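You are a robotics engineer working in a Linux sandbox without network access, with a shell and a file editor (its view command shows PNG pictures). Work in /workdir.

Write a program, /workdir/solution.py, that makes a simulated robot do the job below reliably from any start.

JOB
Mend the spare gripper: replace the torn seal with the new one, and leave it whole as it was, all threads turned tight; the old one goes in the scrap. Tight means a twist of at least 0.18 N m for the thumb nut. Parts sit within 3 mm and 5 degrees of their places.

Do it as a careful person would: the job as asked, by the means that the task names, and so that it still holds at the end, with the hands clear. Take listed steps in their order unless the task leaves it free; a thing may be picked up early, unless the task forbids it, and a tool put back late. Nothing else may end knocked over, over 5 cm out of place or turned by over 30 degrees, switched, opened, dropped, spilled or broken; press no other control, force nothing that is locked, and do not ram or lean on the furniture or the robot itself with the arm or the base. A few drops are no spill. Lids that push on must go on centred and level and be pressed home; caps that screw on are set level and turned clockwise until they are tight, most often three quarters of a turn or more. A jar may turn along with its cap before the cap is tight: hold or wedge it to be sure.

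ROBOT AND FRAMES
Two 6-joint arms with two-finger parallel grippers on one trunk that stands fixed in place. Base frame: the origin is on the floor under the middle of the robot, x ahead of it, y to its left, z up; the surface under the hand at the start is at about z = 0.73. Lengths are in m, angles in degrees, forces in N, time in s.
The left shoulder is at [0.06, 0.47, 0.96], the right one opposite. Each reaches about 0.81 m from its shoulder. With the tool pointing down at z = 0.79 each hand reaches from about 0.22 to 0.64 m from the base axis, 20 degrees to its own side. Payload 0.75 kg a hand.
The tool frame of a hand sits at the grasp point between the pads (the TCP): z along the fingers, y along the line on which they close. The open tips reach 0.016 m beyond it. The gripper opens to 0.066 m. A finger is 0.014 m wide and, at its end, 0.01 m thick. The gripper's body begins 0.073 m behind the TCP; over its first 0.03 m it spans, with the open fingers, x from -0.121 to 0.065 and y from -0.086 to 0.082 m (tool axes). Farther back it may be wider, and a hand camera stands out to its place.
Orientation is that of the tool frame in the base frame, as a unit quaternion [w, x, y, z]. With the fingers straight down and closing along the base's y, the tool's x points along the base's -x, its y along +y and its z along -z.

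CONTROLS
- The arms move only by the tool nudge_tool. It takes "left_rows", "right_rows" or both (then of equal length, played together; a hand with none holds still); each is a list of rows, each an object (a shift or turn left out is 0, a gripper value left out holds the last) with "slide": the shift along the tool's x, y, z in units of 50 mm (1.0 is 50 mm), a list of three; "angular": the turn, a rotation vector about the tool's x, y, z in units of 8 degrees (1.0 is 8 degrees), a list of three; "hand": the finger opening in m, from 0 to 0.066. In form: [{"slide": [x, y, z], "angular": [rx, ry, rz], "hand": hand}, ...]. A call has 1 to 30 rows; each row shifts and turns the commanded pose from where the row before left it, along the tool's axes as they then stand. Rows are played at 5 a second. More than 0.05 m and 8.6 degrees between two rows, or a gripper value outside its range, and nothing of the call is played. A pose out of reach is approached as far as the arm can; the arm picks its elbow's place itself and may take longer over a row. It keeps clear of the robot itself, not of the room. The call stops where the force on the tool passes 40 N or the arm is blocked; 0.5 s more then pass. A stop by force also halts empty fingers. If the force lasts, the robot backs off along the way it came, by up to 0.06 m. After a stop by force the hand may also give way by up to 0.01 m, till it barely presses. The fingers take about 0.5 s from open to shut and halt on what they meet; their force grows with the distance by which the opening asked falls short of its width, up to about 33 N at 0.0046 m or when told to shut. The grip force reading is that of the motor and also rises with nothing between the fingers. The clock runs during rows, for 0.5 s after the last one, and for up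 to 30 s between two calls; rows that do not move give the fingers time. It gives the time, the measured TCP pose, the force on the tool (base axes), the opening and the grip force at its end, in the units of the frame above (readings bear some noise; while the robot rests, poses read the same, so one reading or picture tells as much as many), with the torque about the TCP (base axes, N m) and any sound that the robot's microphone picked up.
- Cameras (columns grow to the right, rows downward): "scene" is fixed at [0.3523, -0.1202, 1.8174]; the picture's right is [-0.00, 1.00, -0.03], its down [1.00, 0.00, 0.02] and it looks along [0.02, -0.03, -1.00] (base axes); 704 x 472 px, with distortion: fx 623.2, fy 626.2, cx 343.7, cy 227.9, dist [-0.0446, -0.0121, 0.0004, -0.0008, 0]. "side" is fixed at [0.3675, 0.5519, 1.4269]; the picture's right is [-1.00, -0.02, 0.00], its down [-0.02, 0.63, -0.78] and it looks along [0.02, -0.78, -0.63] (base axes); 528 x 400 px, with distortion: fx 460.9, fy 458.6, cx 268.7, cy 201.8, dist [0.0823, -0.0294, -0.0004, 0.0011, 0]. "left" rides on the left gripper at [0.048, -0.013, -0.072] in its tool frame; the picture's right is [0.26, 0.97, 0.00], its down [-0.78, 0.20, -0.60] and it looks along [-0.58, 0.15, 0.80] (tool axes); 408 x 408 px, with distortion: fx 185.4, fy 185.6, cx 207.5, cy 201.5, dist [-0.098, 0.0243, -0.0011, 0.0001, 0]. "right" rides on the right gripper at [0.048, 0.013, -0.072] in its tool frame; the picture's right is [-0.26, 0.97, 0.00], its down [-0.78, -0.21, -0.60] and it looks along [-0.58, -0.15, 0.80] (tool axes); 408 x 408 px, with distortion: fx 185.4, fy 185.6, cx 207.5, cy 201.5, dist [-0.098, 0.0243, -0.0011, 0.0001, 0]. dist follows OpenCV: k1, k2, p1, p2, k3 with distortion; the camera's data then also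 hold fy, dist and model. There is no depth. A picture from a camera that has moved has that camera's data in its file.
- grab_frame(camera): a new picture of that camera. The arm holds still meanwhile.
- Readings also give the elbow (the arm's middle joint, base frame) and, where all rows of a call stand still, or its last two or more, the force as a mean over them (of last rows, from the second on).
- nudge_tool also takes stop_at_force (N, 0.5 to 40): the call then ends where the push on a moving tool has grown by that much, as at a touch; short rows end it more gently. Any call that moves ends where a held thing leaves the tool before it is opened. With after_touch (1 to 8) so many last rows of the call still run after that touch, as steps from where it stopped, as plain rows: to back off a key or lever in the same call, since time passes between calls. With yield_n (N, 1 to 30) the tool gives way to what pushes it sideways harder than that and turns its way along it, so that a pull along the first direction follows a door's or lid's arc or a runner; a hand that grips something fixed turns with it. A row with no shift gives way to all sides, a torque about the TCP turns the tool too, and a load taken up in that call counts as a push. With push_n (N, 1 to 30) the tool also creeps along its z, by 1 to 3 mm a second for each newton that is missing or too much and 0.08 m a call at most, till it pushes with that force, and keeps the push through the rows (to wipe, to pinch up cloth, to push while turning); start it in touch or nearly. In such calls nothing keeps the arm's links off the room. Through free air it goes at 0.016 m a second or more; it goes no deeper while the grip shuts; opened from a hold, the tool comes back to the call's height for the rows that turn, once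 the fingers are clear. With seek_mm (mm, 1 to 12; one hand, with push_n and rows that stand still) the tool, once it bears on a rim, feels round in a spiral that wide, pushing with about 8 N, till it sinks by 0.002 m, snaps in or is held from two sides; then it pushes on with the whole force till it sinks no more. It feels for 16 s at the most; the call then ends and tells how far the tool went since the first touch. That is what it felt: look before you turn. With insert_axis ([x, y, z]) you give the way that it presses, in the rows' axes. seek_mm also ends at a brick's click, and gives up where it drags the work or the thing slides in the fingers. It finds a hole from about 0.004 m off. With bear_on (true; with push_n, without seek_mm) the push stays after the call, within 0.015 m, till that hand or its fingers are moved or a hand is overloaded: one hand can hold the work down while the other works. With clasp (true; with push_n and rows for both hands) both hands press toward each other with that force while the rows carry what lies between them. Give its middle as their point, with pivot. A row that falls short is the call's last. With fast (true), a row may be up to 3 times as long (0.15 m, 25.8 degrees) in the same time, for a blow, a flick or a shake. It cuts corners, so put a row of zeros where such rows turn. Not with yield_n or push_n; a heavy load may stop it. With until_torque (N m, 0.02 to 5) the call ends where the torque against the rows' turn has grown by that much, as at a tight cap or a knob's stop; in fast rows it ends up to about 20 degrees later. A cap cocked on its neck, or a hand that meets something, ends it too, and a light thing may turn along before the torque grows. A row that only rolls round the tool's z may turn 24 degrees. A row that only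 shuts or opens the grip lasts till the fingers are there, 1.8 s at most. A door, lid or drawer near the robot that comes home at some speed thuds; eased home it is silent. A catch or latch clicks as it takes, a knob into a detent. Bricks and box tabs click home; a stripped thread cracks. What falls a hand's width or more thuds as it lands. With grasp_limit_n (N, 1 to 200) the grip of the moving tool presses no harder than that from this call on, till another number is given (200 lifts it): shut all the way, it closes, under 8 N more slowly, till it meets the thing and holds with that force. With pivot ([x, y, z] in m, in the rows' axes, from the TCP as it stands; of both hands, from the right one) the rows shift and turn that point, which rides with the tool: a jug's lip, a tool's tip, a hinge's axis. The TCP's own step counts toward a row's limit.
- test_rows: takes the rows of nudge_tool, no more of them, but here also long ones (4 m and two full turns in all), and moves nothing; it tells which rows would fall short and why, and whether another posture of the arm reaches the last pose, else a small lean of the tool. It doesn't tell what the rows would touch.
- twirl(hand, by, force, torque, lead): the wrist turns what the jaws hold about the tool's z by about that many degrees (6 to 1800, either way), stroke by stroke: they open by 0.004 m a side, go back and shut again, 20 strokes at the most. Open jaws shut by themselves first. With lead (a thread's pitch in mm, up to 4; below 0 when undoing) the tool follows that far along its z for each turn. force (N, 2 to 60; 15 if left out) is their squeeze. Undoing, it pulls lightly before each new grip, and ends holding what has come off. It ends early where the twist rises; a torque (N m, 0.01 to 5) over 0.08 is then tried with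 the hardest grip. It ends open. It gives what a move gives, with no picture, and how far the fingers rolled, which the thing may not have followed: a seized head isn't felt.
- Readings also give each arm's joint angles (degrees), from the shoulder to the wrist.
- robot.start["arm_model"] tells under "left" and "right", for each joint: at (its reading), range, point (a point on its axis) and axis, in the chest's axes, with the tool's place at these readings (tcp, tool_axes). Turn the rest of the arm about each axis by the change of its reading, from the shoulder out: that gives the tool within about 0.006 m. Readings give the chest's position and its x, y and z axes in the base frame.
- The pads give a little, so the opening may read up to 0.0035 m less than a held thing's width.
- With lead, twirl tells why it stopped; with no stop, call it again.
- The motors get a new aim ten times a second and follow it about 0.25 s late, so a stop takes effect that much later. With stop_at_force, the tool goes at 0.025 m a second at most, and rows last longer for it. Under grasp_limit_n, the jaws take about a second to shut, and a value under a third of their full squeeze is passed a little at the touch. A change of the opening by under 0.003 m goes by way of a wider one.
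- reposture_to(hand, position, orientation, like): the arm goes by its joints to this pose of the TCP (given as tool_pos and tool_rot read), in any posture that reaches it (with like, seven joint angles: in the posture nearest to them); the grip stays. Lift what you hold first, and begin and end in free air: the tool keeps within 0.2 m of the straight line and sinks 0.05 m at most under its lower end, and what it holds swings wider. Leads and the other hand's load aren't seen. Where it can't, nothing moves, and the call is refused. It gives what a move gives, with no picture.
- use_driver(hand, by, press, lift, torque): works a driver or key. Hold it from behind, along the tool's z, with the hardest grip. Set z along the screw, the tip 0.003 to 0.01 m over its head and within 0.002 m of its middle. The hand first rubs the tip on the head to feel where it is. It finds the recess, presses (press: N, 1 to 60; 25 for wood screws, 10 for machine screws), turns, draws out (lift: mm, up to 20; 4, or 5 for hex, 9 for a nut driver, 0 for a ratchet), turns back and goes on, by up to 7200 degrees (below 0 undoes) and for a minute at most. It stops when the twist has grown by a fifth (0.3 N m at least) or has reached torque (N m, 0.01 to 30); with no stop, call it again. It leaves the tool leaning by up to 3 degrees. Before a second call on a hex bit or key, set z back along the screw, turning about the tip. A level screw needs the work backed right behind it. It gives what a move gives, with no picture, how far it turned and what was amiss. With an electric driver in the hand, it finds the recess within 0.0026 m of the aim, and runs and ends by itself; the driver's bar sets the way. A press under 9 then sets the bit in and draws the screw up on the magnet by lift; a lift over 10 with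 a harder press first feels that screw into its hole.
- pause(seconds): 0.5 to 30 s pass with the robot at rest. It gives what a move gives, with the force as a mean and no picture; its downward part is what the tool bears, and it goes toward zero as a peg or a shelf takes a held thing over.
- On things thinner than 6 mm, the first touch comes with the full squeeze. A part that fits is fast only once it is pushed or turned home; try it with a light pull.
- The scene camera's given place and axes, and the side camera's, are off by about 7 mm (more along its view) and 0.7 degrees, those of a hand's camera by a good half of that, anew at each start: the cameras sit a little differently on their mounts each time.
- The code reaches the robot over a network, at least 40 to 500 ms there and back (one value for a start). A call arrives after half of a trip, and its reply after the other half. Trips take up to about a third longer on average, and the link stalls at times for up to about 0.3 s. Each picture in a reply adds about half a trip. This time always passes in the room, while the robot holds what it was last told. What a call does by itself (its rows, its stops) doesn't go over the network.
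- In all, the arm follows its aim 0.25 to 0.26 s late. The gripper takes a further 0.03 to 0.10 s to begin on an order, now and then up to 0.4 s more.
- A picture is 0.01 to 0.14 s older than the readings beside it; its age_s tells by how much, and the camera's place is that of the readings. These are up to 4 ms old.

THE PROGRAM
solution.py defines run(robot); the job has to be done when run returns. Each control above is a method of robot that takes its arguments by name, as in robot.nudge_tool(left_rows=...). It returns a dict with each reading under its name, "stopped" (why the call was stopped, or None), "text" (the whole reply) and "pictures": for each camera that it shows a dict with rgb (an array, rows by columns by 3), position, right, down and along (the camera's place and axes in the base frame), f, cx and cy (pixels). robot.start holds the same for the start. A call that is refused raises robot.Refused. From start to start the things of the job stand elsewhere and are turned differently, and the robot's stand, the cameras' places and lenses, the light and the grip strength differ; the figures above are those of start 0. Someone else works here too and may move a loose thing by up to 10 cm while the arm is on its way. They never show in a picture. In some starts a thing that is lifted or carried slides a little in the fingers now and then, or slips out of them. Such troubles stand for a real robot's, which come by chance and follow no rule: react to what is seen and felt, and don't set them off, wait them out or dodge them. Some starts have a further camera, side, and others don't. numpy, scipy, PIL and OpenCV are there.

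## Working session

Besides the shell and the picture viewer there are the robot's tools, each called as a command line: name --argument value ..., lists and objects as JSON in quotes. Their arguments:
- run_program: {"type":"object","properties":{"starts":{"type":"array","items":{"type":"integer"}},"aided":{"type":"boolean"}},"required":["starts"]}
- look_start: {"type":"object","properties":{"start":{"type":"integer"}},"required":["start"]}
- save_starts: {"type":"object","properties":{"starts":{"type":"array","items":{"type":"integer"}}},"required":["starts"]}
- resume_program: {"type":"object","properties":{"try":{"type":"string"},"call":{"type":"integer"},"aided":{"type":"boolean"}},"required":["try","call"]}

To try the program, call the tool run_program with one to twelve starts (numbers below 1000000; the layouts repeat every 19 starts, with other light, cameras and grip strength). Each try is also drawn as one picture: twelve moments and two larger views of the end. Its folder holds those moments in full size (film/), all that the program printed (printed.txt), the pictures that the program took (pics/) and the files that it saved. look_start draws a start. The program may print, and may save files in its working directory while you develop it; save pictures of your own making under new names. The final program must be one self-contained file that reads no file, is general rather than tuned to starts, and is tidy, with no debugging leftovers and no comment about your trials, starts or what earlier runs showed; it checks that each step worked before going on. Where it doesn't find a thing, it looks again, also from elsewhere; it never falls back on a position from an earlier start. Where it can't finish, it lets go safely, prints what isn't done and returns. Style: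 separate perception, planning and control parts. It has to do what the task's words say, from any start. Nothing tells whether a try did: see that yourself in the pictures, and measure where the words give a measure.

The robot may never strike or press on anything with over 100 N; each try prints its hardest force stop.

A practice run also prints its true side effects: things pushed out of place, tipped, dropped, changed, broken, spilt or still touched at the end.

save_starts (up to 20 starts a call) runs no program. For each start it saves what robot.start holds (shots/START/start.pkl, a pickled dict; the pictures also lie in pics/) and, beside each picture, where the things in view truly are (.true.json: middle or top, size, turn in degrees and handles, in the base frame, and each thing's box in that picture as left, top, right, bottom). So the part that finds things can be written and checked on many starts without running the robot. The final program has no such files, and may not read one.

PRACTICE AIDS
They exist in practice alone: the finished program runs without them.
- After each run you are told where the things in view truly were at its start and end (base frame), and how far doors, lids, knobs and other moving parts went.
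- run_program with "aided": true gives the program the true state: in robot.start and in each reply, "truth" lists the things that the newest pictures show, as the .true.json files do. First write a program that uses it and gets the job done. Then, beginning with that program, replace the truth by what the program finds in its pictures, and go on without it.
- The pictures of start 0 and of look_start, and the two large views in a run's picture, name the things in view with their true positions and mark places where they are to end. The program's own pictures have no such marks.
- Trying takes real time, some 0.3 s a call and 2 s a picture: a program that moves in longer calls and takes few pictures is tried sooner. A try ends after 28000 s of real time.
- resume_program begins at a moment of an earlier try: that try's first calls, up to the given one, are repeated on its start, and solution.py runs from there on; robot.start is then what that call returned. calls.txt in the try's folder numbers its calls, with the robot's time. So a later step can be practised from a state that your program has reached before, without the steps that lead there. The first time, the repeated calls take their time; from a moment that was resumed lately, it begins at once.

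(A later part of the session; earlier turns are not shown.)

View /workdir/tmp/m.png

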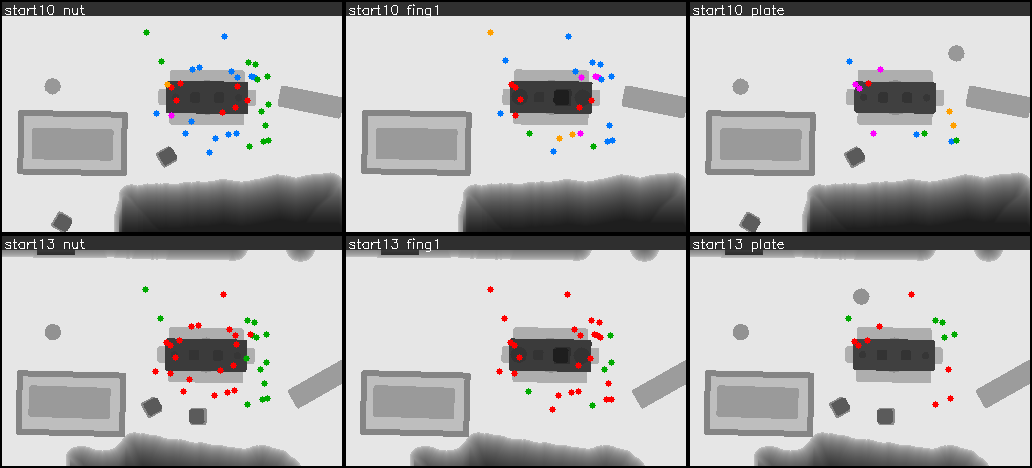

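```bash
cd /workdir && wc -l src/* && cat build.sh && cat src/f_rake.py
```

```text
    96 src/a_geometry.py
   399 src/b_vision.py
   171 src/c_models.py
    94 src/d_calibration.py
   160 src/d_world.py
   238 src/d_zeyes.py
    86 src/e_kinematics.py
   376 src/f_planning.py
    84 src/f_rake.py
   211 src/g_arm.py
   281 src/h_skills.py
   136 src/z_job.py
  2332 total
#!/bin/bash
# usage: build.sh main.py [...]  (dev)   |  build.sh final
cd /workdir
if [ "$1" = final ]; then cat src/[a-z]_*.py > solution.py; else cat src/[a-z]_*.py devlog.py "$@" > solution.py; fi
python3 -m py_compile solution.py


# ----------------------------------------------------------------------------
# Planning: sweeping a thing out of a nook that the hand does not fit into
# ----------------------------------------------------------------------------

def openness(arms, point, terrain):
    """The share of the ways round in which a hand could stand upright on the table at a point."""
    poses = [upright((*point[:2], terrain.level + 25 * MM), yaw * DEG) @ FLIP for yaw in range(0, 360, 30)]
    return np.mean([terrain.clearance(T, hand_points(OPEN)) > 0 and min(strain(arm, T) for arm in arms) < 0.06
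                    for T in poses])


def pushes(bench, arms, thing, terrain):
    """The straight ways over which a thing can slide, as (direction, length), those that end most in the open first."""
    points, tight = apply(bench.where(thing), thing_points(thing.kind)), Terrain(bench, thing, 0.0)
    middle, base = points.mean(0), points[:, 2].min() - bench.level

    def snags(move):
        return np.sum((tight.floor[cells(points + move)] > base + 3 * MM) | ~bench.inland[cells(points + move)])

    found = []
    for angle in np.arange(0, 360, 15) * DEG:
        way = rot((0, 0, angle))[:, 0]
        for length in np.arange(0.01, 0.25, 0.01):
            if snags(length * way) > snags(0):
                break
            if length > 0.025:
                end = middle + length * way
                out = min(np.linalg.norm((end - bench.stand[:3, 3])[:2]), 0.15)
                found.append((np.sqrt(openness(arms, end, terrain)) + 3 * out - 1.2 * length, way, length))
    return [entry[1:] for entry in sorted(found, key=lambda entry: -entry[0])]


def rake_grasps(kind):
    """Grasps on a slab's end that let it reach far beyond the finger tips, the farthest first."""
    def beyond(grasp):
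        return apply(inv(grasp.T), kind.hull)[:, 2].max()

    return sorted((grasp for grasp in GRASPS[kind] if beyond(grasp) > 70 * MM), key=lambda grasp: -beyond(grasp))


def rake_stroke(arm, hold, points, way, length, before, after):
    """The tool's poses for one stroke that pushes the points along: over its start, start, end and over its end."""
    blade, back = thing_points(hold.thing.kind), inv(hold.T)
    load = np.r_[hand_points(hold.grasp.width), apply(hold.T, blade)]
    hanging = turn(x=-np.pi / 2 * np.sign(-back[1, 3]))
    frame = upright((*points.mean(0)[:2], after.level), np.arctan2(way[1], way[0]) - np.pi / 2)
    points = apply(inv(frame), points)
    for aside, tilt, flip in product(mm(0, 9, -9, 18, -18), (20, -20, 35, -35, 5, -5, 50, -50), (0, np.pi)):
        slab = turn(x=tilt * DEG) @ turn(z=flip) @ hanging
        edge = apply(slab, blade)
        edge = edge[edge[:, 2] < edge[:, 2].min() + 14 * MM]
        offset = shift(aside - edge[:, 0].mean(), points[:, 1].min() - 9 * MM - edge[:, 1].max(), 3 * MM - edge[:, 2].min())
        start = frame @ offset @ slab @ back
        if not points_down(start) or after.room(start, load) < -9 * MM:
            continue
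        stroke = [shift(*way * part) @ start for part in np.linspace(0, length + 9 * MM, 8)]
        rise = max(0.0, -min(after.room(T, load) for T in stroke), -before.room(start, load))
        up = (start @ hold.T)[:3, 1] * np.sign((start @ hold.T)[2, 1])
        start, end = shift(z=rise) @ start, shift(z=rise) @ stroke[-1]
        poses = [shift(*45 * MM * up) @ start, start, end, shift(*45 * MM * up - 8 * MM * way) @ end]
        if (rise < min(points[:, 2].max(), 22 * MM) - 8 * MM and max(strain(arm, T) for T in poses) < 0.1 and
                before.clearance(poses[0], load) > 0 and after.clearance(poses[3], load) > 0 and
                before.room(start, load) > -0.5 * MM and all(forearm_clear(arm, T, before) for T in poses[1:3])):
            return poses
    return None


def plan_sweep(bench, arms, thing):
    """How to take a loose seal or plate as a rake, and the stroke that it then makes; or None."""
    before, after, rakes = Terrain(bench), Terrain(bench, thing), []
    for slab, arm in product((bench.torn, bench.plate, bench.seal), arms):
        if slab is not thing and slab.loose is not None:
            terrain = Terrain(bench, slab)
            place = terrain.grounded(slab.kind, bench.where(slab))
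            grasps = feasible_grasps(arm, slab, place, terrain, rake_grasps(slab.kind))
            rakes += [Plan(arm, hold, place, T, place, cost) for cost, T, hold in islice(grasps, 2)]
    points = apply(bench.where(thing), thing_points(thing.kind))
    for (way, length), plan in product(pushes(bench, arms, thing, after)[:150], rakes):
        stroke = rake_stroke(plan.arm, plan.hold, points, way, length, before, after)
        if stroke:
            return plan, stroke
    return None
```

```bash
cd /workdir && cat src/f_planning.py
```

```text
# ----------------------------------------------------------------------------
# Planning: grasps, places and routes that keep clear of everything
# ----------------------------------------------------------------------------

PLATFORM = box(0.2, 0.8, 0, 0.885, (-0.007, 0))
WRIST = np.concatenate([
    lattice(mm(*range(-45, 41, 12)), mm(*range(-88, 89, 11)), mm(-69)),
    lattice(mm(*range(-125, -45, 11)), mm(*range(-30, 31, 12)), mm(-69)),
    lattice(mm(46, 58, 70), mm(*range(-30, 31, 12)), mm(-62)),
    lattice(mm(-125, 70), mm(-30, -10, 10, 30), mm(-85, -105, -125)),
    lattice(mm(-45, -15, 15, 40), mm(-88, 88), mm(-85, -105)),
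    lattice(mm(-45, 0, 45), mm(-45, 0, 45), mm(-140, -170, -200, -230))])


@lru_cache(64)
def hand_points(opening):
    """Points all over the hand, in the tool's frame."""
    jaws = []
    for z in np.arange(16, -70, -7):
        low, high, thick = (np.interp(-z, [-16, 15, 33, 60], values)
                            for values in ([-7, -13, -19, -28], [8, 14.5, 18, 22], [10, 15, 24, 36]))
        across = opening / 2 + np.linspace(0, thick, 3) * MM
        jaws.append(lattice(np.linspace(low, high, 3) * MM, np.r_[across, -across], [z * MM]))
    return np.concatenate([*jaws, WRIST])


def thing_points(kind):
    """Points all over the box round a thing, in its own frame."""
    low, high = kind.hull.min(0), kind.hull.max(0)
    return lattice(*(np.linspace(a, b, 2 + int((b - a) / (11 * MM))) for a, b in zip(low, high)))


def loaded_points(arm, opening):
    """Points all over a hand and what it holds, in the tool's frame."""
    load = [apply(arm.held.T, thing_points(arm.held.thing.kind))] if arm.held else []
    return np.concatenate([hand_points(opening), *load])


class Terrain:
    """How high everything on the bench reaches over each cell of the map, with a margin all round."""

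    def __init__(self, bench, without=None, margin=3.5 * MM):
        self.level = bench.level
        low, raised = np.zeros((2, *MAP_SHAPE), np.float32)
        if bench.tray.loose is not None:
            paint(low, map_pixels(apply(bench.where(bench.tray), TRAY_BOTTOM)), TRAY_FLOOR, 0)
        for corners in sorted([PLATFORM, *bench.solids(without)], key=lambda corners: corners[:, 2].max()):
            paint(raised if corners[:, 2].min() > self.level + BODY_UNDER - MM else low, map_pixels(corners),
                  corners[:, 2].max() - self.level + 0.75 * margin, margin)
        self.floor, self.roof = np.maximum(bench.strange, low), BODY_UNDER - margin
        self.height = np.maximum(self.floor, raised)
        self.empty, self.airy = (cv2.distanceTransform(np.uint8(free), cv2.DIST_L2, 5) * CELL
                                 for free in (bench.bare & (self.height == 0), self.height < 70 * MM))

    def clearance(self, T, points):
        points = apply(T, points)
        return (points[:, 2] - self.level - self.height[cells(points)]).min()

    def room(self, T, points):
        """Like clearance, but the points may also lie under the spare gripper's body."""
        points = apply(T, points)
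        z, where = points[:, 2] - self.level, cells(points)
        return np.maximum(z - self.height[where], np.minimum(z - self.floor[where], self.roof - z)).min()

    def grounded(self, kind, T):
        """The pose let down or raised on to the table or the tray's floor, if it is near that."""
        floor = self.level + min(self.floor[cells(apply(T, kind.middle))], TRAY_FLOOR)
        height = apply(T, kind.hull)[:, 2].min() - floor
        return shift(z=-height) @ T if height < 5 * MM else T


class Grasp:
    """A pose of the tool in a thing's frame. It may be taken `spare` less deep; `ready` ones suit the seat."""

    def __init__(self, centre, closing, approach, lean, depth, spare, width, cost, ready):
        approach = rot(np.array(closing) * lean * DEG) @ approach
        self.T = pose(centre + (depth - TIP_REACH) * approach, np.c_[np.cross(closing, approach), closing, approach])
        self.spare, self.width, self.cost, self.ready = spare, width, cost, ready
        self.opening, self.release = min(OPEN, width + 20 * MM), min(OPEN, width + 10 * MM)


DOWN = (0, 0, -1)
LEANS = (0, 12, 20, 28, 35, 42, 50, 58, 66, 78, 90, 102, 114, 122, 130, 138, 145, 152, 166, 180)


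def lean_cost(lean):
    """Askew grasps cost more, and most of all those that cannot stand a thing upright or tip an upturned one over."""
    return 0.08 * (lean > 0) + 0.001 * min(lean, 50) + 0.15 * (50 < lean < 130 or lean > 145)


def slab_grasps(kind):
    width, thick = np.ptp(kind.hull, axis=0)[[0, 2]]
    return [Grasp(mm(0, along, 0), (side, 0, 0), DOWN, lean, depth, depth + thick - 5 * MM, width,
                  0.004 * abs(along) + 0.005 * abs(lean) - 8 * depth, abs(along) <= 20 and abs(lean) <= 20)
            for along in (0, 10, -10, 20, -20, 35, -35, 50, -50, 64, -64) for lean in range(-50, 51, 10)
            for depth in (mm(3.5) if kind is PLATE else mm(3.5, 9)) for side in (1, -1)]


def nut_grasps():
    """By the rim or, on one that lies on its side, by the two faces."""
    rim = [Grasp(mm(0, 0, 10), (side, 0, 0), DOWN, -side * lean, 9.5 * MM, 7 * MM, 24.5 * MM, lean_cost(lean), lean == 0)
           for lean in LEANS for side in (1, -1) if lean or side > 0]
    return rim + [Grasp(mm(0, 0, 8), (0, 0, side), (0, -1, 0), 0, 8 * MM, 6 * MM, NUT_HIGH, 0.45, False)
                  for side in (1, -1)]


def finger_grasps():
    """By the blade or the socket, across the finger's width or its thickness."""
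    grasps = []
    for side in (1, -1):
        wide, thin = (side, 0, 0), (0, side, 0)
        for lean in [way * lean for lean in LEANS for way in (1, -1) if lean or way > 0]:
            best = mm(0, -3, 42), wide, 8, 19.5, 0.25 * (side > 0 and lean == 0), lean == 0
            for centre, closing, depth, width, cost, ready in (
                    best, (mm(0, -6, 62), wide, 6, 19.5, 0.3, False), (mm(0, -4, 44), thin, 5, 16, 0.4, False),
                    (mm(0, 0, 18), wide, 5, 25.5, 0.3, False), (mm(0, 0, 18), thin, 5, 24, 0.3, False)):
                grasps.append(Grasp(centre, closing, DOWN, lean, depth * MM, 6.5 * MM, width * MM,
                                    cost + lean_cost(abs(lean)), ready))
    return grasps


GRASPS = {kind: sorted(grasps, key=lambda grasp: grasp.cost) for kind, grasps in [
    (NUT, nut_grasps()), (FINGER, finger_grasps()),
    *((kind, slab_grasps(kind)) for kind in (PLATE, NEW_SEAL, TORN_SEAL))]}


class Hold:
    """How a hand holds a thing, or is going to: T is the thing's pose in the tool's frame."""

    def __init__(self, thing, grasp, T):
        self.thing, self.grasp, self.T = thing, grasp, T


class Plan:
    """Which arm takes the thing from its place with the tool where, and at which pose it lets it go."""

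    def __init__(self, arm, hold, place, tool, goal, cost):
        self.arm, self.hold, self.place, self.tool, self.goal, self.cost = arm, hold, place, tool, goal, cost
        self.final = False


def backed(T, distance):
    return T @ shift(z=-distance)


def hover_height(hold):
    """How far back from a grasp the finger tips are clear of the thing."""
    return min(TIP_REACH - apply(hold.T, hold.thing.kind.hull)[:, 2].min() + 30 * MM, 70 * MM)


def strain(arm, T):
    """A cost for how near a pose comes to the arm's limits; infinite beyond them."""
    room = arm.linkage.room(arm.linkage.angles(T) - arm.calibration.offsets(arm.side))
    return np.inf if room < 3 * DEG else 0.12 * max(0.0, 1 - room / (20 * DEG))


def forearm_clear(arm, T, terrain):
    elbow, wrist = arm.linkage.chain(arm.linkage.angles(T))[1][2:4]
    girth = mm(0, 0, -45) + lattice(mm(-35, 0, 35), mm(-35, 0, 35), [0])
    return terrain.clearance(np.eye(4), (np.linspace(elbow, wrist, 14)[:, None] + girth).reshape(-1, 3)) > 0


def roll_of(arm, T):
    return arm.linkage.angles(T)[5]


def points_down(T):
    """Whether a pose of the tool is steep enough to work with."""
    return T[2, 2] < -np.cos(56 * DEG) and abs(T[2, 1]) < np.sin(40 * DEG)


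def grasps_for(kind, rest):
    """The grasps with which a thing can be laid down in that rest."""
    return [grasp for grasp in GRASPS[kind] if points_down(rest @ grasp.T)]


def ready_grasps(kind, bound=np.inf):
    return [grasp for grasp in GRASPS[kind] if grasp.ready and grasp.cost <= bound]


def feasible_grasps(arm, thing, place, terrain, grasps):
    """Those of the grasps that this arm can make on a thing at this place, as (cost, tool pose, hold)."""
    for grasp in grasps:
        for alike in thing.kind.alike if thing.kind is NUT else [np.eye(4)]:
            T = place @ alike @ grasp.T
            if not points_down(T):
                continue
            points = hand_points(grasp.opening)
            short = max(0.0, 0.5 * MM - terrain.room(T, points)) / -T[2, 2]
            if short > grasp.spare:
                continue
            cost = grasp.cost + max(strain(arm, T), strain(arm, backed(T, 45 * MM)))
            if cost == np.inf:
                continue
            T = backed(T, short)
            hold = Hold(thing, grasp, inv(T) @ place @ alike)
            if (all(terrain.room(backed(T, back), points) > 0 for back in mm(0, 15, 30)) and
                    terrain.clearance(backed(T, hover_height(hold)), points) > 0 and forearm_clear(arm, T, terrain)):
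                repeats = sum(np.linalg.norm(gap(T, other)[3:]) < 25 * DEG for other in thing.tried)
                yield cost + 16 * short + 0.15 * repeats, T, hold


def best_goal(arm, hold, start, goals, terrain, bound=np.inf):
    """The cheapest of the goals (cost, pose) at which the hand can let the thing go, and its cost."""
    best, back, roll = None, inv(hold.T), roll_of(arm, start)
    points = hand_points(hold.grasp.release)
    for cost, goal in goals:
        T = goal @ back
        if cost >= bound:
            break
        if not points_down(T):
            continue
        cost += strain(arm, T) + 0.04 * abs(roll_of(arm, T) - roll)
        if cost < bound and strain(arm, backed(T, 45 * MM)) < np.inf:
            short = max(0.0, -terrain.clearance(T, points))
            T, cost = shift(z=short) @ T, cost + 6 * short + 60 * max(short - 4.5 * MM, 0)
            if (short < 9 * MM and cost < bound and terrain.clearance(backed(T, 30 * MM), points) > 0 and
                    forearm_clear(arm, T, terrain)):
                best, bound = shift(z=short) @ goal, cost
    return best, bound


def plan_transfer(arm, thing, place, goals, terrain, grasps):
    """The cheapest pair of a grasp and a goal, or None."""
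    plan = None
    for cost, T, hold in feasible_grasps(arm, thing, place, terrain, grasps) if goals else ():
        bound = plan.cost if plan else np.inf
        if hold.grasp.cost + goals[0][0] + 0.05 >= bound:
            break
        cost += 0.02 * abs(roll_of(arm, T) - arm.q[5])
        goal, rest = best_goal(arm, hold, T, goals, terrain, bound - cost)
        if goal is not None and cost + rest < bound:
            plan = Plan(arm, hold, place, T, goal, cost + rest)
    return plan


def seat_goals(bench, thing):
    return [(0.0, bench.stand @ bench.seat_of(thing) @ alike) for alike in thing.kind.alike]


def tray_goals(bench):
    """Poses for a seal in the tray: flat in its middle if the hand has room there."""
    goals = [(0.01 * abs(x) + 0.003 * abs(y) + 0.02 * abs(tilt),
              bench.where(bench.tray) @ shift(x * MM, y * MM, TRAY_FLOOR) @ TORN_SEAL.resting((0, tilt)) @ alike)
             for x in (0, 5, -5) for y in (0, 14, -14) for tilt in (0, 8, -8, 16, -16, 24, -24)
             for alike in TORN_SEAL.alike]
    return sorted(goals, key=lambda goal: goal[0])


def distance_to_lane(points, start, end):
    lane = end - start
    part = np.clip(np.sum((points - start) * lane, -1) / (np.sum(lane * lane, -1) + 1e-9), 0, 1)
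    return np.linalg.norm(points - start - part[..., None] * lane, axis=-1)


def spot_costs(bench, thing, spots, near):
    """Spots cost more the longer the ways to and from them are, and the more they are in other things' ways."""
    kind, home = thing.kind, bench.stand[:2, 3]
    out = np.linalg.norm(spots - home, axis=1)
    cost = (0.5 if kind.slab else 0.25) * (out + np.linalg.norm(spots - near[:2], axis=1)) + np.maximum(out - 0.33, 0)
    for other in bench.things:
        for place in (None if other.seated else bench.where(other), other.spot) if other is not thing else ():
            if place is not None:
                there, sizes = place[:2, 3], np.minimum([kind.radius, other.kind.radius], 0.06)
                tall = (kind is FINGER) != (other.kind is FINGER)
                away = np.minimum(distance_to_lane(spots, home, there), distance_to_lane(there, home, spots))
                cost += (2 if tall else 0.5) * np.maximum(sizes.max() + 35 * MM - away, 0)
                cost += 6 * np.maximum(sizes.sum() + (80 if tall and (kind.slab or other.kind.slab) else 45) * MM - np.linalg.norm(spots - there, axis=1), 0)
    return cost


def table_goals(bench, thing, worker, arm, terrain, rest, near):
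    """Poses on the bare table that the arm reaches, and from which the worker can take the thing on."""
    kind, roomy = thing.kind, Terrain(bench, thing, 10 * MM)
    onward = ready_grasps(kind, 0.04) if rest[2, 2] > 0.9 else grasps_for(kind, kind.rests[int(rest[2, 2] < -0.9)])
    spots = lattice(*(np.arange(low, high, 0.01) for low, high in zip(MAP_LOW, MAP_HIGH)), [bench.level])
    reach = np.max([np.linalg.norm((spots - each.linkage.shoulder)[:, :2], axis=1) for each in (worker, arm)], 0)
    usable = (terrain.empty[cells(spots)] > (35 if kind.slab else 25) * MM) & (reach < 0.6)
    spots, reach = spots[usable], reach[usable]
    costs = spot_costs(bench, thing, spots[:, :2], near) + np.maximum(reach - 0.48, 0) + 6 * np.maximum(reach - 0.54, 0)
    costs += 3 * np.maximum(55 * MM - terrain.empty[cells(spots)], 0) + 3 * np.maximum(0.115 - terrain.airy[cells(spots)], 0)
    turns = [turn(z=yaw * DEG) @ rest for yaw in range(0, 360, 15 if kind.slab else 30)]
    footprints = np.array([apply(T, thing_points(kind)) for T in turns])
    goals, tried = [], np.zeros((0, 3))
    for k in np.argsort(costs):
        if sum(cost < costs[k] + 0.1 for cost, _ in goals) > 90 or len(tried) > 120:
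            break
        if np.all(np.linalg.norm(tried - spots[k], axis=1) > 19 * MM):
            tried = np.r_[tried, spots[k:k + 1]]
            for j in np.flatnonzero(terrain.empty[cells(spots[k] + footprints)].min(1) > 12 * MM):
                goal = shift(*spots[k]) @ turns[j]
                again = (extra + cost for ground, extra in ((roomy, 0), (terrain, 0.3))
                         for cost, _, _ in feasible_grasps(worker, thing, goal, ground, onward) if cost < 0.45)
                goals += [(costs[k] + cost, goal) for cost in islice(again, 1)]
    return sorted(goals, key=lambda goal: goal[0])


def plan_move(bench, arms, thing, destination):
    """The next move toward the destination: straight there, or else to the table for a better grasp."""
    worker, kind, terrain = arms[0], thing.kind, Terrain(bench, thing)
    place = bench.where(thing) if thing.seated else terrain.grounded(kind, bench.where(thing))
    if destination != "table":
        goals, grasps = ((seat_goals(bench, thing), ready_grasps(kind)) if destination == "seat" else
                         (tray_goals(bench), GRASPS[kind]))
        plan = plan_transfer(worker, thing, place, goals, terrain, grasps)
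        if plan:
            plan.final = True
            return plan
    for rest in kind.rests:
        grasps, plans = grasps_for(kind, rest), []
        for arm in arms:
            if any(feasible_grasps(arm, thing, place, terrain, grasps)):
                goals = table_goals(bench, thing, worker, arm, terrain, rest, place[:3, 3])
                plans.append(plan_transfer(arm, thing, place, goals, terrain, grasps))
        if any(plans):
            return min(filter(None, plans), key=lambda plan: plan.cost)
    return None


def reserve_spots(bench, worker, helper):
    """Keeps the nearest room for the cover plate, and room where the new seal can change hands."""
    for thing, arm in ((bench.seal, helper), (bench.plate, worker)):
        near, terrain = bench.where(thing)[:3, 3], Terrain(bench, thing)
        goals = table_goals(bench, thing, worker, arm, terrain, thing.kind.rests[0], near)
        thing.spot = goals[0][1] if goals else None


def way_out(arm, bench):
    """The shortest level shift that brings a held thing out from under the spare gripper's body, or None."""
    points = apply(inv(bench.stand) @ arm.tool @ arm.held.T, thing_points(arm.held.thing.kind))
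    points = points[points[:, 2] < BODY_TOP - 10 * MM]
    if not len(points):
        return None
    outward = np.arctan2(*points.mean(0)[1::-1])
    terrain, hand = Terrain(bench), hand_points(arm.width)
    for distance in np.arange(0, 0.1, 3 * MM):
        for angle in outward + np.array([0, 20, -20, 40, -40, 60, -60]) * DEG:
            away = distance * rot((0, 0, angle))[:, 0]
            if np.all(np.abs(points + away)[:, :2] < PLATE.hull.max(0)[:2] + 9 * MM, 1).any():
                continue
            move = shift(*bench.stand[:3, :3] @ away)
            if not distance or terrain.clearance(shift(z=6 * MM) @ move @ arm.tool, hand) > -3 * MM:
                return move if distance else None
    return None


def route(arm, goal, terrain, points, margin=18 * MM):
    """Poses that lead to the goal as low as they can, drawn taut over whatever is in the way."""
    track = [arm.tool, *trace(arm.tool, goal, arm.angles_for, 12 * MM)]
    heights = [min(T[2, 3] + max(0.0, margin - terrain.clearance(T, points)),
                   max(track[0][2, 3], goal[2, 3], terrain.level + 0.27 - (points @ T[2, :3]).min())) for T in track]
    poses, here = [], 0
    while True:
        poses.append(shift(z=heights[here] - track[here][2, 3]) @ track[here])
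        if here == len(track) - 1:
            return poses
        slopes = (np.array(heights[here + 1:]) - heights[here]) / np.arange(1, len(track) - here)
        here += 1 + np.flatnonzero(slopes > slopes.max() - 0.1 * MM)[-1]


def viewpoint(arm, target, height, terrain, yaw=0.0):
    """A pose from which the hand's camera has a point in sight: over it, or as near as the arm gets. Or None."""
    outward = unit(target[:2] - arm.linkage.shoulder[:2])
    facing, points = np.arctan2(outward[1], outward[0]), loaded_points(arm, OPEN)
    for back in np.arange(0, 0.26, 0.03):
        T = upright((*(target[:2] - back * outward), terrain.level + height), yaw + facing * min(back / 0.09, 1)) @ FLIP
        T = shift(z=np.clip(30 * MM - terrain.clearance(T, points), 0, max(0.33 - height, 0))) @ T
        if strain(arm, T) < 0.06 and terrain.clearance(T, points) > 20 * MM:
            return T
    return None


def home_of(arm):
    return upright((0.3, 0.75 * arm.linkage.shoulder[1], TABLE + 0.32)) @ FLIP
```

```bash
cd /workdir && cat src/g_arm.py src/h_skills.py
```

```text
# ----------------------------------------------------------------------------
# Control: one arm
# ----------------------------------------------------------------------------

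class Trouble(Exception):
    """A step did not work."""


class Slipped(Trouble):
    """The held thing has left the jaws."""


def reading_pose(reply, side):
    w, x, y, z = reply[side + "_tool_rot"]
    return pose(reply[side + "_tool_pos"], Rotation.from_quat([x, y, z, w]).as_matrix())


class Friction:
    """Kalman filter over how far each joint's command must lie from its reading: by its sag, and by its play either
    way. The rows are relative, so it also finds by how much the robot's command has drifted from the one kept here."""

    PLAY = np.array([0.14, 0.55, 0.36, 0.15, 0.19, 0.18]) * DEG
    STRAY = np.array([0.08, 0.2, 0.18, 0.08, 0.12, 0.1]) * DEG
    WEIGHT = np.array([-1.15, -0.3, -0.4, 0.55]) * DEG

    def __init__(self, linkage):
        self.linkage = linkage
        self.state = np.r_[np.zeros(6), self.PLAY, self.WEIGHT]
        self.covariance = np.diag(np.r_[self.STRAY, 0.22 * self.PLAY, np.full(4, 0.2 * DEG), np.zeros(6)] ** 2)

    @staticmethod
    def slope(q, way):
        upper, fore = np.sin(q[1]), np.sin(q[1] + q[2])
        weight = np.zeros((6, 4))
        weight[1], weight[2, 2] = (upper, fore, 0, way[1] * max(upper, 0)), fore
        return np.c_[np.eye(6), np.diag(way), weight]

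    def aim(self, q, way=np.zeros(6)):
        """The command that brings joints, each moving its way, to these angles; with no way, the one that rests there."""
        return q + self.slope(q, way) @ self.state

    def doubt_command(self, q, angles):
        lever = self.linkage.jacobian(q, np.zeros(3)) * angles
        self.covariance[-6:, -6:] += lever @ lever.T

    def learn(self, q, way, short, travel):
        """Takes in how far each joint fell short of its aim after a move in free air; returns the command's drift."""
        keep = np.r_[np.full(6, np.exp(-0.1 - travel / (10 * DEG))), np.ones(16)]
        P = self.covariance * np.outer(keep, keep)
        P[:6, :6] += np.diag((1 - keep[:6] ** 2) * self.STRAY ** 2)
        moved = np.abs(way) == 1
        slope = np.c_[self.slope(q, way), -np.linalg.inv(self.linkage.jacobian(q, np.zeros(3)))][moved]
        doubt = slope @ P @ slope.T + np.eye(moved.sum()) * (0.06 * DEG) ** 2
        gain, limit = P @ slope.T @ np.linalg.inv(doubt), 3 * np.sqrt(np.diag(doubt))
        state = np.r_[self.state, np.zeros(6)]
        state = keep * state + gain @ np.clip(short[moved] + slope @ (state - keep * state), -limit, limit)
        state[6:12] = np.clip(state[6:12], 0.5 * self.PLAY, 1.8 * self.PLAY)
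        self.state, self.covariance = state[:-6], P - gain @ slope @ P
        return step(state[-6:])


class Arm:
    """Moves one hand to true poses in spite of its joints' offsets, sag and friction."""

    def __init__(self, robot, side, linkage, calibration):
        self.robot, self.side, self.linkage, self.calibration = robot, side, linkage, calibration
        self.reply = robot.start
        self.given_mount = inv(reading_pose(self.reply, side)) @ Picture(robot.start["pictures"][side]).reported
        self.mount = self.given_mount
        self.friction = Friction(linkage)
        self.command = linkage.tool(self.friction.aim(self.q))
        self.friction.doubt_command(self.q, 0.7 * DEG)
        self.held = None
        self.heard = ""
        self.sightings = 0

    @property
    def q(self):
        return self.linkage.angles(reading_pose(self.reply, self.side))

    @property
    def tool(self):
        return self.calibration.true_tool(self.side, self.q)

    @property
    def width(self):
        return self.reply[self.side + "_gripper_width"]

    @property
    def force(self):
        return np.array(self.reply[self.side + "_wrist_force"])

    @property
    def twist(self):
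        """The torque that resists a clockwise roll."""
        return -reading_pose(self.reply, self.side)[:3, 2] @ self.reply[self.side + "_moment"]

    def angles_for(self, T):
        return self.calibration.angles_for(self.side, T)

    def look(self):
        return View(self, self.robot.grab_frame(camera=self.side)["pictures"][self.side])

    def send(self, rows, **options):
        """Plays rows of (twist, opening); returns why the arm stopped early, if it did."""
        for first in range(0, len(rows), 30):
            batch, command = [], self.command
            for move, opening in rows[first:first + 30]:
                batch.append({"slide": (move[:3] / 0.05).tolist(), "angular": (move[3:] / (8 * DEG)).tolist()})
                if opening is not None:
                    batch[-1]["hand"] = float(opening)
                command = command @ step(move)
            self.reply = self.robot.nudge_tool(**{self.side + "_rows": batch}, **options)
            stopped = self.reply["stopped"]
            self.command = reading_pose(self.reply, self.side) if stopped else command
            self.friction.doubt_command(self.q, 1.5 * Friction.PLAY if stopped else 0.025 * DEG)
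            self.heard += " " + str(self.reply.get("heard") or "")
            if self.held and (self.width < 6 * MM or "left the tool" in (stopped or "")):
                raise Slipped(f"the {self.held.thing.name} slipped out of the jaws")
            if stopped:
                return stopped
        return None

    def rows_to(self, aims, opening=None):
        """The rows that command these angles one after another."""
        rows, here = [], self.command
        for q in aims:
            target = self.linkage.tool(q)
            whole = gap(here, target)
            parts = int(np.ceil(max(np.linalg.norm(whole[:3]) / 0.048, np.linalg.norm(whole[3:]) / (8.4 * DEG), 1e-6)))
            for remaining in range(parts, 0, -1):
                move = gap(here, target) / remaining
                rows.append((move, None if rows else opening))
                here = here @ step(move)
        return rows

    def follow(self, path, opening=None, free=True, **options):
        """Runs along a list of angles, leading each joint by its friction, and relaxes at the end."""
        start = here = self.q
        way, aims = np.zeros(6), []
        for q in path:
            way, here = np.clip(way + (q - here) / (0.05 * DEG), -1, 1), q
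            aims.append(self.friction.aim(q, way))
        stopped = self.send(self.rows_to([*aims, aims[-1], aims[-1], self.friction.aim(here)], opening), **options)
        if free and not stopped:
            self.command = self.friction.learn(here, way, here - self.q, np.abs(here - start)[:3].max()) @ self.command
        return stopped

    def glide(self, *legs, **options):
        """Moves the tool along straight legs, each a pose and a pace per row, with eased corners and ends."""
        track = [self.tool]
        for T, pace in legs:
            track += trace(track[-1], T, self.angles_for, pace)
        return self.follow(eased(np.array([self.q, *map(self.angles_for, track[1:])])), **options)

    def relax(self, opening=None):
        """Takes the push off the hand where it stands, and then sets the jaws."""
        rows = self.rows_to([self.friction.aim(self.q)])
        self.send(rows if opening is None else [*rows, (np.zeros(6), opening), (np.zeros(6), None)])

    def grip(self, opening):
        self.send([(np.zeros(6), opening), (np.zeros(6), None)])
        return self.width

    def roll(self, angle, rate=22 * DEG, **options):
        count = int(np.ceil(abs(angle) / rate))
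        return self.send([(np.r_[np.zeros(5), angle / count], None)] * count, **options)

    def lever(self, point):
        """How a point of the tool moves, and the tool turns, with each joint."""
        return self.linkage.jacobian(self.q, apply(reading_pose(self.reply, self.side), point))

    def settle(self, T, point=(0, 0, 0), across=1.0 * MM, height=1.5 * MM, spin=1.0 * DEG, tries=3, free=True):
        """Brings a point of the tool to where it is with the tool at T, by the shoulder and the wrist if they can."""
        for left in range(tries, -1, -1):
            now = self.tool
            miss = np.r_[apply(T, point) - apply(now, point), rotvec(T[:3, :3] @ now[:3, :3].T)]
            sideways, askew = np.linalg.norm(miss[:2]), np.linalg.norm(miss[3:5]) > 1.6 * DEG
            if sideways < across and abs(miss[2]) < height and abs(miss[5]) < spin and not askew:
                return True
            if not left:
                return False
            change = self.angles_for(T) - self.q
            if not askew and sideways < 3 * MM and abs(miss[2]) < 6 * MM:
                used = [True, True, abs(miss[2]) > 0.8 * height, abs(miss[5]) > 0.6 * spin]
                joints, axes = np.array([3, 4, 1, 5])[used], np.array([0, 1, 2, 5])[used]
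                change = np.zeros(6)
                change[joints] = np.linalg.lstsq(self.lever(point)[np.ix_(axes, joints)], miss[axes], rcond=None)[0]
            if self.follow([self.q + change], free=free):
                return False

    def lifted(self, T, height):
        """The pose from which the shoulder alone lowers the tool by that height to T."""
        q = self.angles_for(T)
        q[1] += height / self.linkage.jacobian(q)[2, 1]
        return self.calibration.true_tool(self.side, q)

    def sink(self, depth):
        """Lowers the tool by the shoulder alone, so that the other joints' friction cannot bend its way."""
        change = np.eye(6)[1] * -depth / self.lever(np.zeros(3))[2, 1]
        return self.follow([self.q + part * change for part in (0.25, 0.5, 0.75, 1)], free=False)

    def stir(self, depth, point, centre, radius):
        """Bears down like sink while the wrist leads a point of the tool in a spiral round a centre nearby."""
        lever = self.lever(point)
        down = np.eye(6)[1] * -depth / lever[2, 1]
        sideways = np.eye(6)[:, 3:5] @ np.linalg.inv(lever[:2, 3:5])
        spiral = [radius * np.sin(np.pi * part) * rot((0, 0, 6 * np.pi * part))[:2, 0] for part in np.linspace(0, 1, 22)]
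        return self.follow([self.q + down + sideways @ (centre + offset) for offset in spiral], free=False)


# ----------------------------------------------------------------------------
# Control: what the hands can do
# ----------------------------------------------------------------------------

CRUISE, CAREFUL, GENTLE = 32 * MM, 9 * MM, 5 * MM       # the tool's way in one row
PRESS = 3 * MM                                           # how far a thing is aimed beyond where it comes to rest
STROKE, NUT_CLEAR = 155 * DEG, 34 * MM                   # half a stroke of the wrist; the jaws' opening between strokes
SNUG, FIRM, TIGHT = 0.12, 0.23, 0.31                     # N m beyond the wrist's own friction


class Hands:
    """Looks, takes, carries, fits and screws, with one hand over the bench at a time."""

    def __init__(self, bench, arms):
        self.bench, self.arms, self.eyes = bench, arms, Eyes(bench)

    def travel(self, arm, goal, opening=None, free=True):
        """Goes to a pose over whatever is in the way."""
        for other in self.arms:
            if other is not arm:
                self.go_home(other)
        self.cross(arm, goal, opening, free)

    def cross(self, arm, goal, opening=None, free=True):
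        rise, *way = route(arm, goal, Terrain(self.bench), loaded_points(arm, max(arm.width, opening or 0)))
        if arm.glide((rise, CAREFUL), *((T, CRUISE) for T in way), (goal, CAREFUL), opening=opening, free=free):
            raise Trouble(f"the {arm.side} hand met something on its way")

    def go_home(self, arm):
        if np.linalg.norm(arm.tool[:3, 3] - home_of(arm)[:3, 3]) > 40 * MM:
            self.cross(arm, home_of(arm))

    def look_at(self, arm, target, height, yaw=0.0):
        """A view of a point from that high over the table, or None if the arm cannot get one."""
        T = viewpoint(arm, target, height, Terrain(self.bench), yaw)
        if T is None:
            return None
        self.travel(arm, T, None if arm.held else OPEN)
        return arm.look()

    def find(self, thing):
        """Looks for a thing round where it was last seen, from one place after another."""
        centre = thing.last_seen
        ring = [centre + 0.11 * rot((0, 0, angle))[:, 0] for angle in np.array([180, 60, -60, 120, -120, 0]) * DEG]
        looks = [(centre, 0.2, 0, 0.12), (centre, 0.2, 90, 0.15), (centre, 0.2, -90, 0.15),
                 *((target, 0.2, 0, 0.15) for target in ring), *((2 * target - centre, 0.28, 0, 0.2) for target in ring)]
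        for target, height, yaw, radius in looks:
            arm = min([arm for arm in self.arms if arm.held] or self.arms,
                      key=lambda arm: np.linalg.norm(target - arm.linkage.shoulder) + 0.1 * self.arms.index(arm))
            view = self.look_at(arm, target, height, yaw * DEG)
            for leaning in (False, True) if view else ():
                T = self.eyes.search(view, thing, target, radius, leaning)
                if T is not None:
                    return self.bench.note(thing, T)
        raise Trouble(f"the {thing.name} cannot be found")

    def confirm(self, view, thing):
        if not self.eyes.verify(view, thing):
            raise Trouble(f"the {thing.name} is not where it was")

    def reach(self, plan):
        """Brings the open jaws round a thing; returns the tool's aim."""
        arm, hold, thing = plan.arm, plan.hold, plan.hold.thing
        thing.tried.append(plan.tool)
        self.travel(arm, backed(plan.tool, hover_height(hold)), hold.grasp.opening)
        self.confirm(arm.look(), thing)
        moved = gap(plan.place, self.bench.where(thing))
        if np.linalg.norm(moved[:3]) > 9 * MM or np.linalg.norm(moved[3:]) > 9 * DEG:
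            raise Trouble(f"the {thing.name} lies otherwise than planned")
        T = plan.place @ step(moved) @ inv(plan.place) @ plan.tool
        above = backed(T, hover_height(hold) - 22 * MM)
        arm.glide((above, CAREFUL))
        arm.settle(above, across=1.8 * MM, height=5 * MM, spin=2 * DEG)
        stopped = arm.glide((T, CAREFUL), free=False)
        if not stopped:
            arm.settle(T, across=2 * MM, height=1.2 * MM, spin=3 * DEG, tries=2, free=False)
        if stopped or gap(arm.tool, T)[2] > 6.5 * MM:
            raise Trouble(f"the jaws met something on their way to the {thing.name}")
        return T

    def take(self, plan):
        arm, hold, thing = plan.arm, plan.hold, plan.hold.thing
        T = self.reach(plan)
        if thing.kind is NUT and thing.seated:
            self.unscrew(arm, thing)
            hold.T = shift(z=arm.tool[2, 3] - self.bench.where(thing)[2, 3] - hold.T[2, 3]) @ hold.T
        elif abs(arm.grip(0) - hold.grasp.width) < 3 * MM:
            hold.T = shift(*gap(arm.tool, T)[:3] * (1, 0, 1)) @ hold.T
        else:
            raise Trouble(f"the jaws did not close well on the {thing.name}")
        arm.held, thing.tried = hold, []
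        self.bench.lose(thing, arm.tool[:3, 3])
        move = way_out(arm, self.bench)
        if move is not None:
            raised = shift(z=7 * MM) @ arm.tool
            arm.glide((raised, GENTLE), (move @ raised, GENTLE), free=False)

    def let_go(self, arm):
        """Opens the jaws without first easing off, backs away and looks at what was left there; returns that view."""
        hold, thing = arm.held, arm.held.thing
        self.bench.note(thing, arm.tool @ hold.T)
        arm.held = None
        arm.grip(hold.grasp.release)
        arm.glide((backed(arm.tool, hover_height(hold)), CAREFUL))
        view = arm.look()
        self.confirm(view, thing)
        return view

    def set_down(self, arm, goal):
        T = goal @ inv(arm.held.T)
        self.travel(arm, shift(z=14 * MM) @ T)
        arm.glide((shift(z=-PRESS) @ T, GENTLE), free=False)
        return self.let_go(arm)

    def scrap(self, arm, goal):
        """Lays the held thing into the tray, after a look past it to see that the tray is still there."""
        bench, hold = self.bench, arm.held
        T = shift(z=70 * MM) @ goal @ inv(hold.T)
        self.travel(arm, min((T @ shift(y=side * 60 * MM) for side in (1, -1)), key=lambda T: T[0, 3]))
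        view = arm.look()
        self.eyes.check_hold(view)
        if not self.eyes.verify(view, bench.tray):
            self.find(bench.tray)
        goal, _ = best_goal(arm, hold, arm.tool, tray_goals(bench), Terrain(bench))
        if goal is None:
            raise Trouble(f"the {hold.thing.name} cannot go into the tray as it is held")
        self.confirm(self.set_down(arm, goal), bench.tray)

    def fit(self, arm, goal):
        """Threads the held part on to its posts or studs and lets it go on its seat."""
        hold, bench, thing = arm.held, self.bench, arm.held.thing
        seat = bench.seat_of(thing)
        seat = min((seat @ alike for alike in thing.kind.alike), key=lambda T: np.linalg.norm(gap(bench.stand @ T, goal)))
        gates = {NUT: [STUD_TOP], FINGER: [POST_TOP]}.get(thing.kind, [POST_TOP, STUD_TOP])

        def tool_at(height):
            return bench.stand @ shift(z=height - seat[2, 3]) @ seat @ inv(hold.T)

        def height():
            return (arm.tool @ hold.T)[2, 3] - bench.level

        def passes(gate, radii):
            T = arm.lifted(tool_at(gate), 3.5 * MM)
            if np.linalg.norm(gap(arm.tool, T)[:3]) > 5 * MM:
                arm.glide((T, GENTLE))
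            arm.settle(T, hold.T[:3, 3], across=0.7 * MM, height=2 * MM, spin=0.5 * MM / thing.kind.radius)
            for attempt in range(3):
                depth = height() - gate + (4 + attempt) * MM
                miss = apply(tool_at(gate), hold.T[:3, 3]) - apply(arm.tool, hold.T[:3, 3])
                arm.stir(depth, hold.T[:3, 3], miss[:2], radii[attempt]) if attempt else arm.sink(depth)
                if height() < gate - 2.5 * MM:
                    return True
            return False

        for radii in (mm(0, 1.5, 3), mm(0, 3, 4.5), mm(0, 3, 6)):
            self.travel(arm, tool_at(gates[0] + 22 * MM))
            view = arm.look()
            if not self.eyes.check_hold(view):
                raise Trouble(f"the {thing.name} has shifted in the jaws")
            self.eyes.sight_stand(view)
            if strain(arm, tool_at(seat[2, 3])) == np.inf or tool_at(0)[2, 2] > -np.cos(30 * DEG):
                raise Trouble(f"the {thing.name} sits too crooked in the jaws")
            if all(passes(gate, radii) for gate in gates):
                break
        else:
            raise Trouble(f"the {thing.name} does not go on")
        arm.heard = ""
        if thing.kind is not NUT:
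            for beyond in mm(5, 8, 11, 14):
                arm.glide((tool_at(seat[2, 3] - beyond), GENTLE), free=False)
                if clicked(arm) if thing.kind is FINGER else height() < seat[2, 3] + 1.5 * MM:
                    break
        self.let_go(arm)
        thing.fast = thing.seated and (thing.kind is not NUT) and (thing.kind is not FINGER or clicked(arm))

    def sweep_out(self, thing, plan, stroke):
        """Takes a slab by its end, sweeps a thing into the open with it and lays it back."""
        arm, (over, start, end, away) = plan.arm, stroke
        self.take(plan)
        self.travel(arm, over)
        arm.glide((start, GENTLE), free=False)
        tip = max(apply(plan.hold.T, thing_points(plan.hold.thing.kind)), key=lambda point: point[2])
        arm.settle(start, tip, across=3 * MM, height=2 * MM, spin=3 * DEG, tries=2, free=False)
        self.bench.lose(thing, self.bench.where(thing)[:3, 3] + end[:3, 3] - start[:3, 3])
        if arm.glide((end, GENTLE), free=False) or arm.glide((away, CAREFUL), free=False):
            raise Trouble(f"the {thing.name} cannot be swept that way")
        self.set_down(arm, plan.goal)

    def regrip(self, arm, nut, roll):
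        """Opens the jaws a little, rolls the wrist back and takes the nut again."""
        arm.relax(NUT_CLEAR)
        over = (self.bench.stand @ nut.seat)[:3, 3]
        T = arm.tool
        T[:3, 3] = *over[:2], np.clip(T[2, 3], over[2] + 20 * MM, over[2] + 24 * MM)
        arm.settle(T, across=2.5 * MM, height=1.5 * MM, tries=2, free=False)
        arm.roll(roll - arm.q[5])
        if abs(arm.grip(0) - 2 * NUT_RADIUS) > 3.5 * MM:
            raise Trouble("the jaws did not close well on the thumb nut")

    def unscrew(self, arm, nut):
        """Turns a nut back till it follows a light pull; ends with the jaws shut on it."""
        for _ in range(20):
            self.regrip(arm, nut, STROKE)
            arm.roll(-2 * STROKE)
            nut.turned -= STROKE - arm.q[5]
            if nut.turned < -0.05 * NUT_THREAD:
                nut.fast, nut.turned, before = False, 0.0, arm.tool
                arm.sink(-8 * MM)
                if arm.tool[2, 3] - before[2, 3] > 4.5 * MM:
                    return arm.glide((before, GENTLE), free=False)
        raise Trouble("a thumb nut does not come off")

    def screw_down(self, arm, nut):
        """Turns a nut on till it is tight; one that binds too soon is turned back and started anew."""
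        idle = []
        for _ in range(20):
            self.regrip(arm, nut, -STROKE)
            while arm.q[5] < STROKE - 15 * DEG:
                before = arm.q[5]
                stopped = arm.roll(min(STROKE - before, 200 * DEG), 8 * DEG, until_torque=SNUG)
                nut.turned += arm.q[5] - before
                if not stopped:
                    idle.append(arm.twist)
                elif self.draws_tight(arm, np.clip(np.median(idle), 0.03, 0.1) if idle else 0.1):
                    if nut.turned > 0.7 * NUT_THREAD:
                        return
                    return self.unscrew(arm, nut)
        raise Trouble("a thumb nut does not get tight")

    @staticmethod
    def draws_tight(arm, friction):
        """Turns on in small steps; true if the twist grows to the full, or if the jaws slip round at nearly that."""
        peak = 0
        for count in range(20):
            arm.roll(3 * DEG)
            twist = arm.twist - friction
            peak = max(peak, twist)
            if twist > TIGHT or (peak > FIRM and twist < peak - SNUG):
                return True
            if arm.q[5] > STROKE + 8 * DEG or (count > 2 and twist < SNUG / 2):
                break
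        return False

    def tighten(self, plan):
        arm, nut = plan.arm, plan.hold.thing
        self.reach(plan)
        self.screw_down(arm, nut)
        arm.relax(NUT_CLEAR)
        arm.glide((backed(arm.tool, hover_height(plan.hold)), CAREFUL))
        if not nut.turned:
            raise Trouble("a thumb nut did not start straight")
        nut.fast = True
        self.eyes.sight_stand(arm.look())

    def recover(self, trouble):
        """After a step that failed: puts down what is still held and backs away with open jaws."""
        for arm in self.arms:
            hold = arm.held
            if hold and not isinstance(trouble, Slipped):
                arm.relax()
                terrain, kind = Terrain(self.bench), hold.thing.kind
                for rest in kind.rests:
                    goals = table_goals(self.bench, hold.thing, self.arms[0], arm, terrain, rest, arm.tool[:3, 3])
                    goal, _ = best_goal(arm, hold, arm.tool, goals, terrain)
                    if goal is not None:
                        return self.set_down(arm, goal)
                room = terrain.clearance(arm.tool, loaded_points(arm, arm.width))
                arm.glide((shift(z=-max(room, 0)) @ arm.tool, CAREFUL), free=False)
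            if hold:
                self.bench.lose(hold.thing, arm.tool[:3, 3])
                arm.held = None
            if Terrain(self.bench).clearance(arm.tool, hand_points(arm.width)) < 15 * MM or hold:
                arm.relax(min(OPEN, max(arm.width, 20 * MM) + 10 * MM))
                arm.glide((backed(arm.tool, 40 * MM), CAREFUL), free=False)


def clicked(arm):
    """Whether a catch was heard to take, and not to come undone since."""
    return arm.heard.rfind("snap") > arm.heard.rfind("pop")
```

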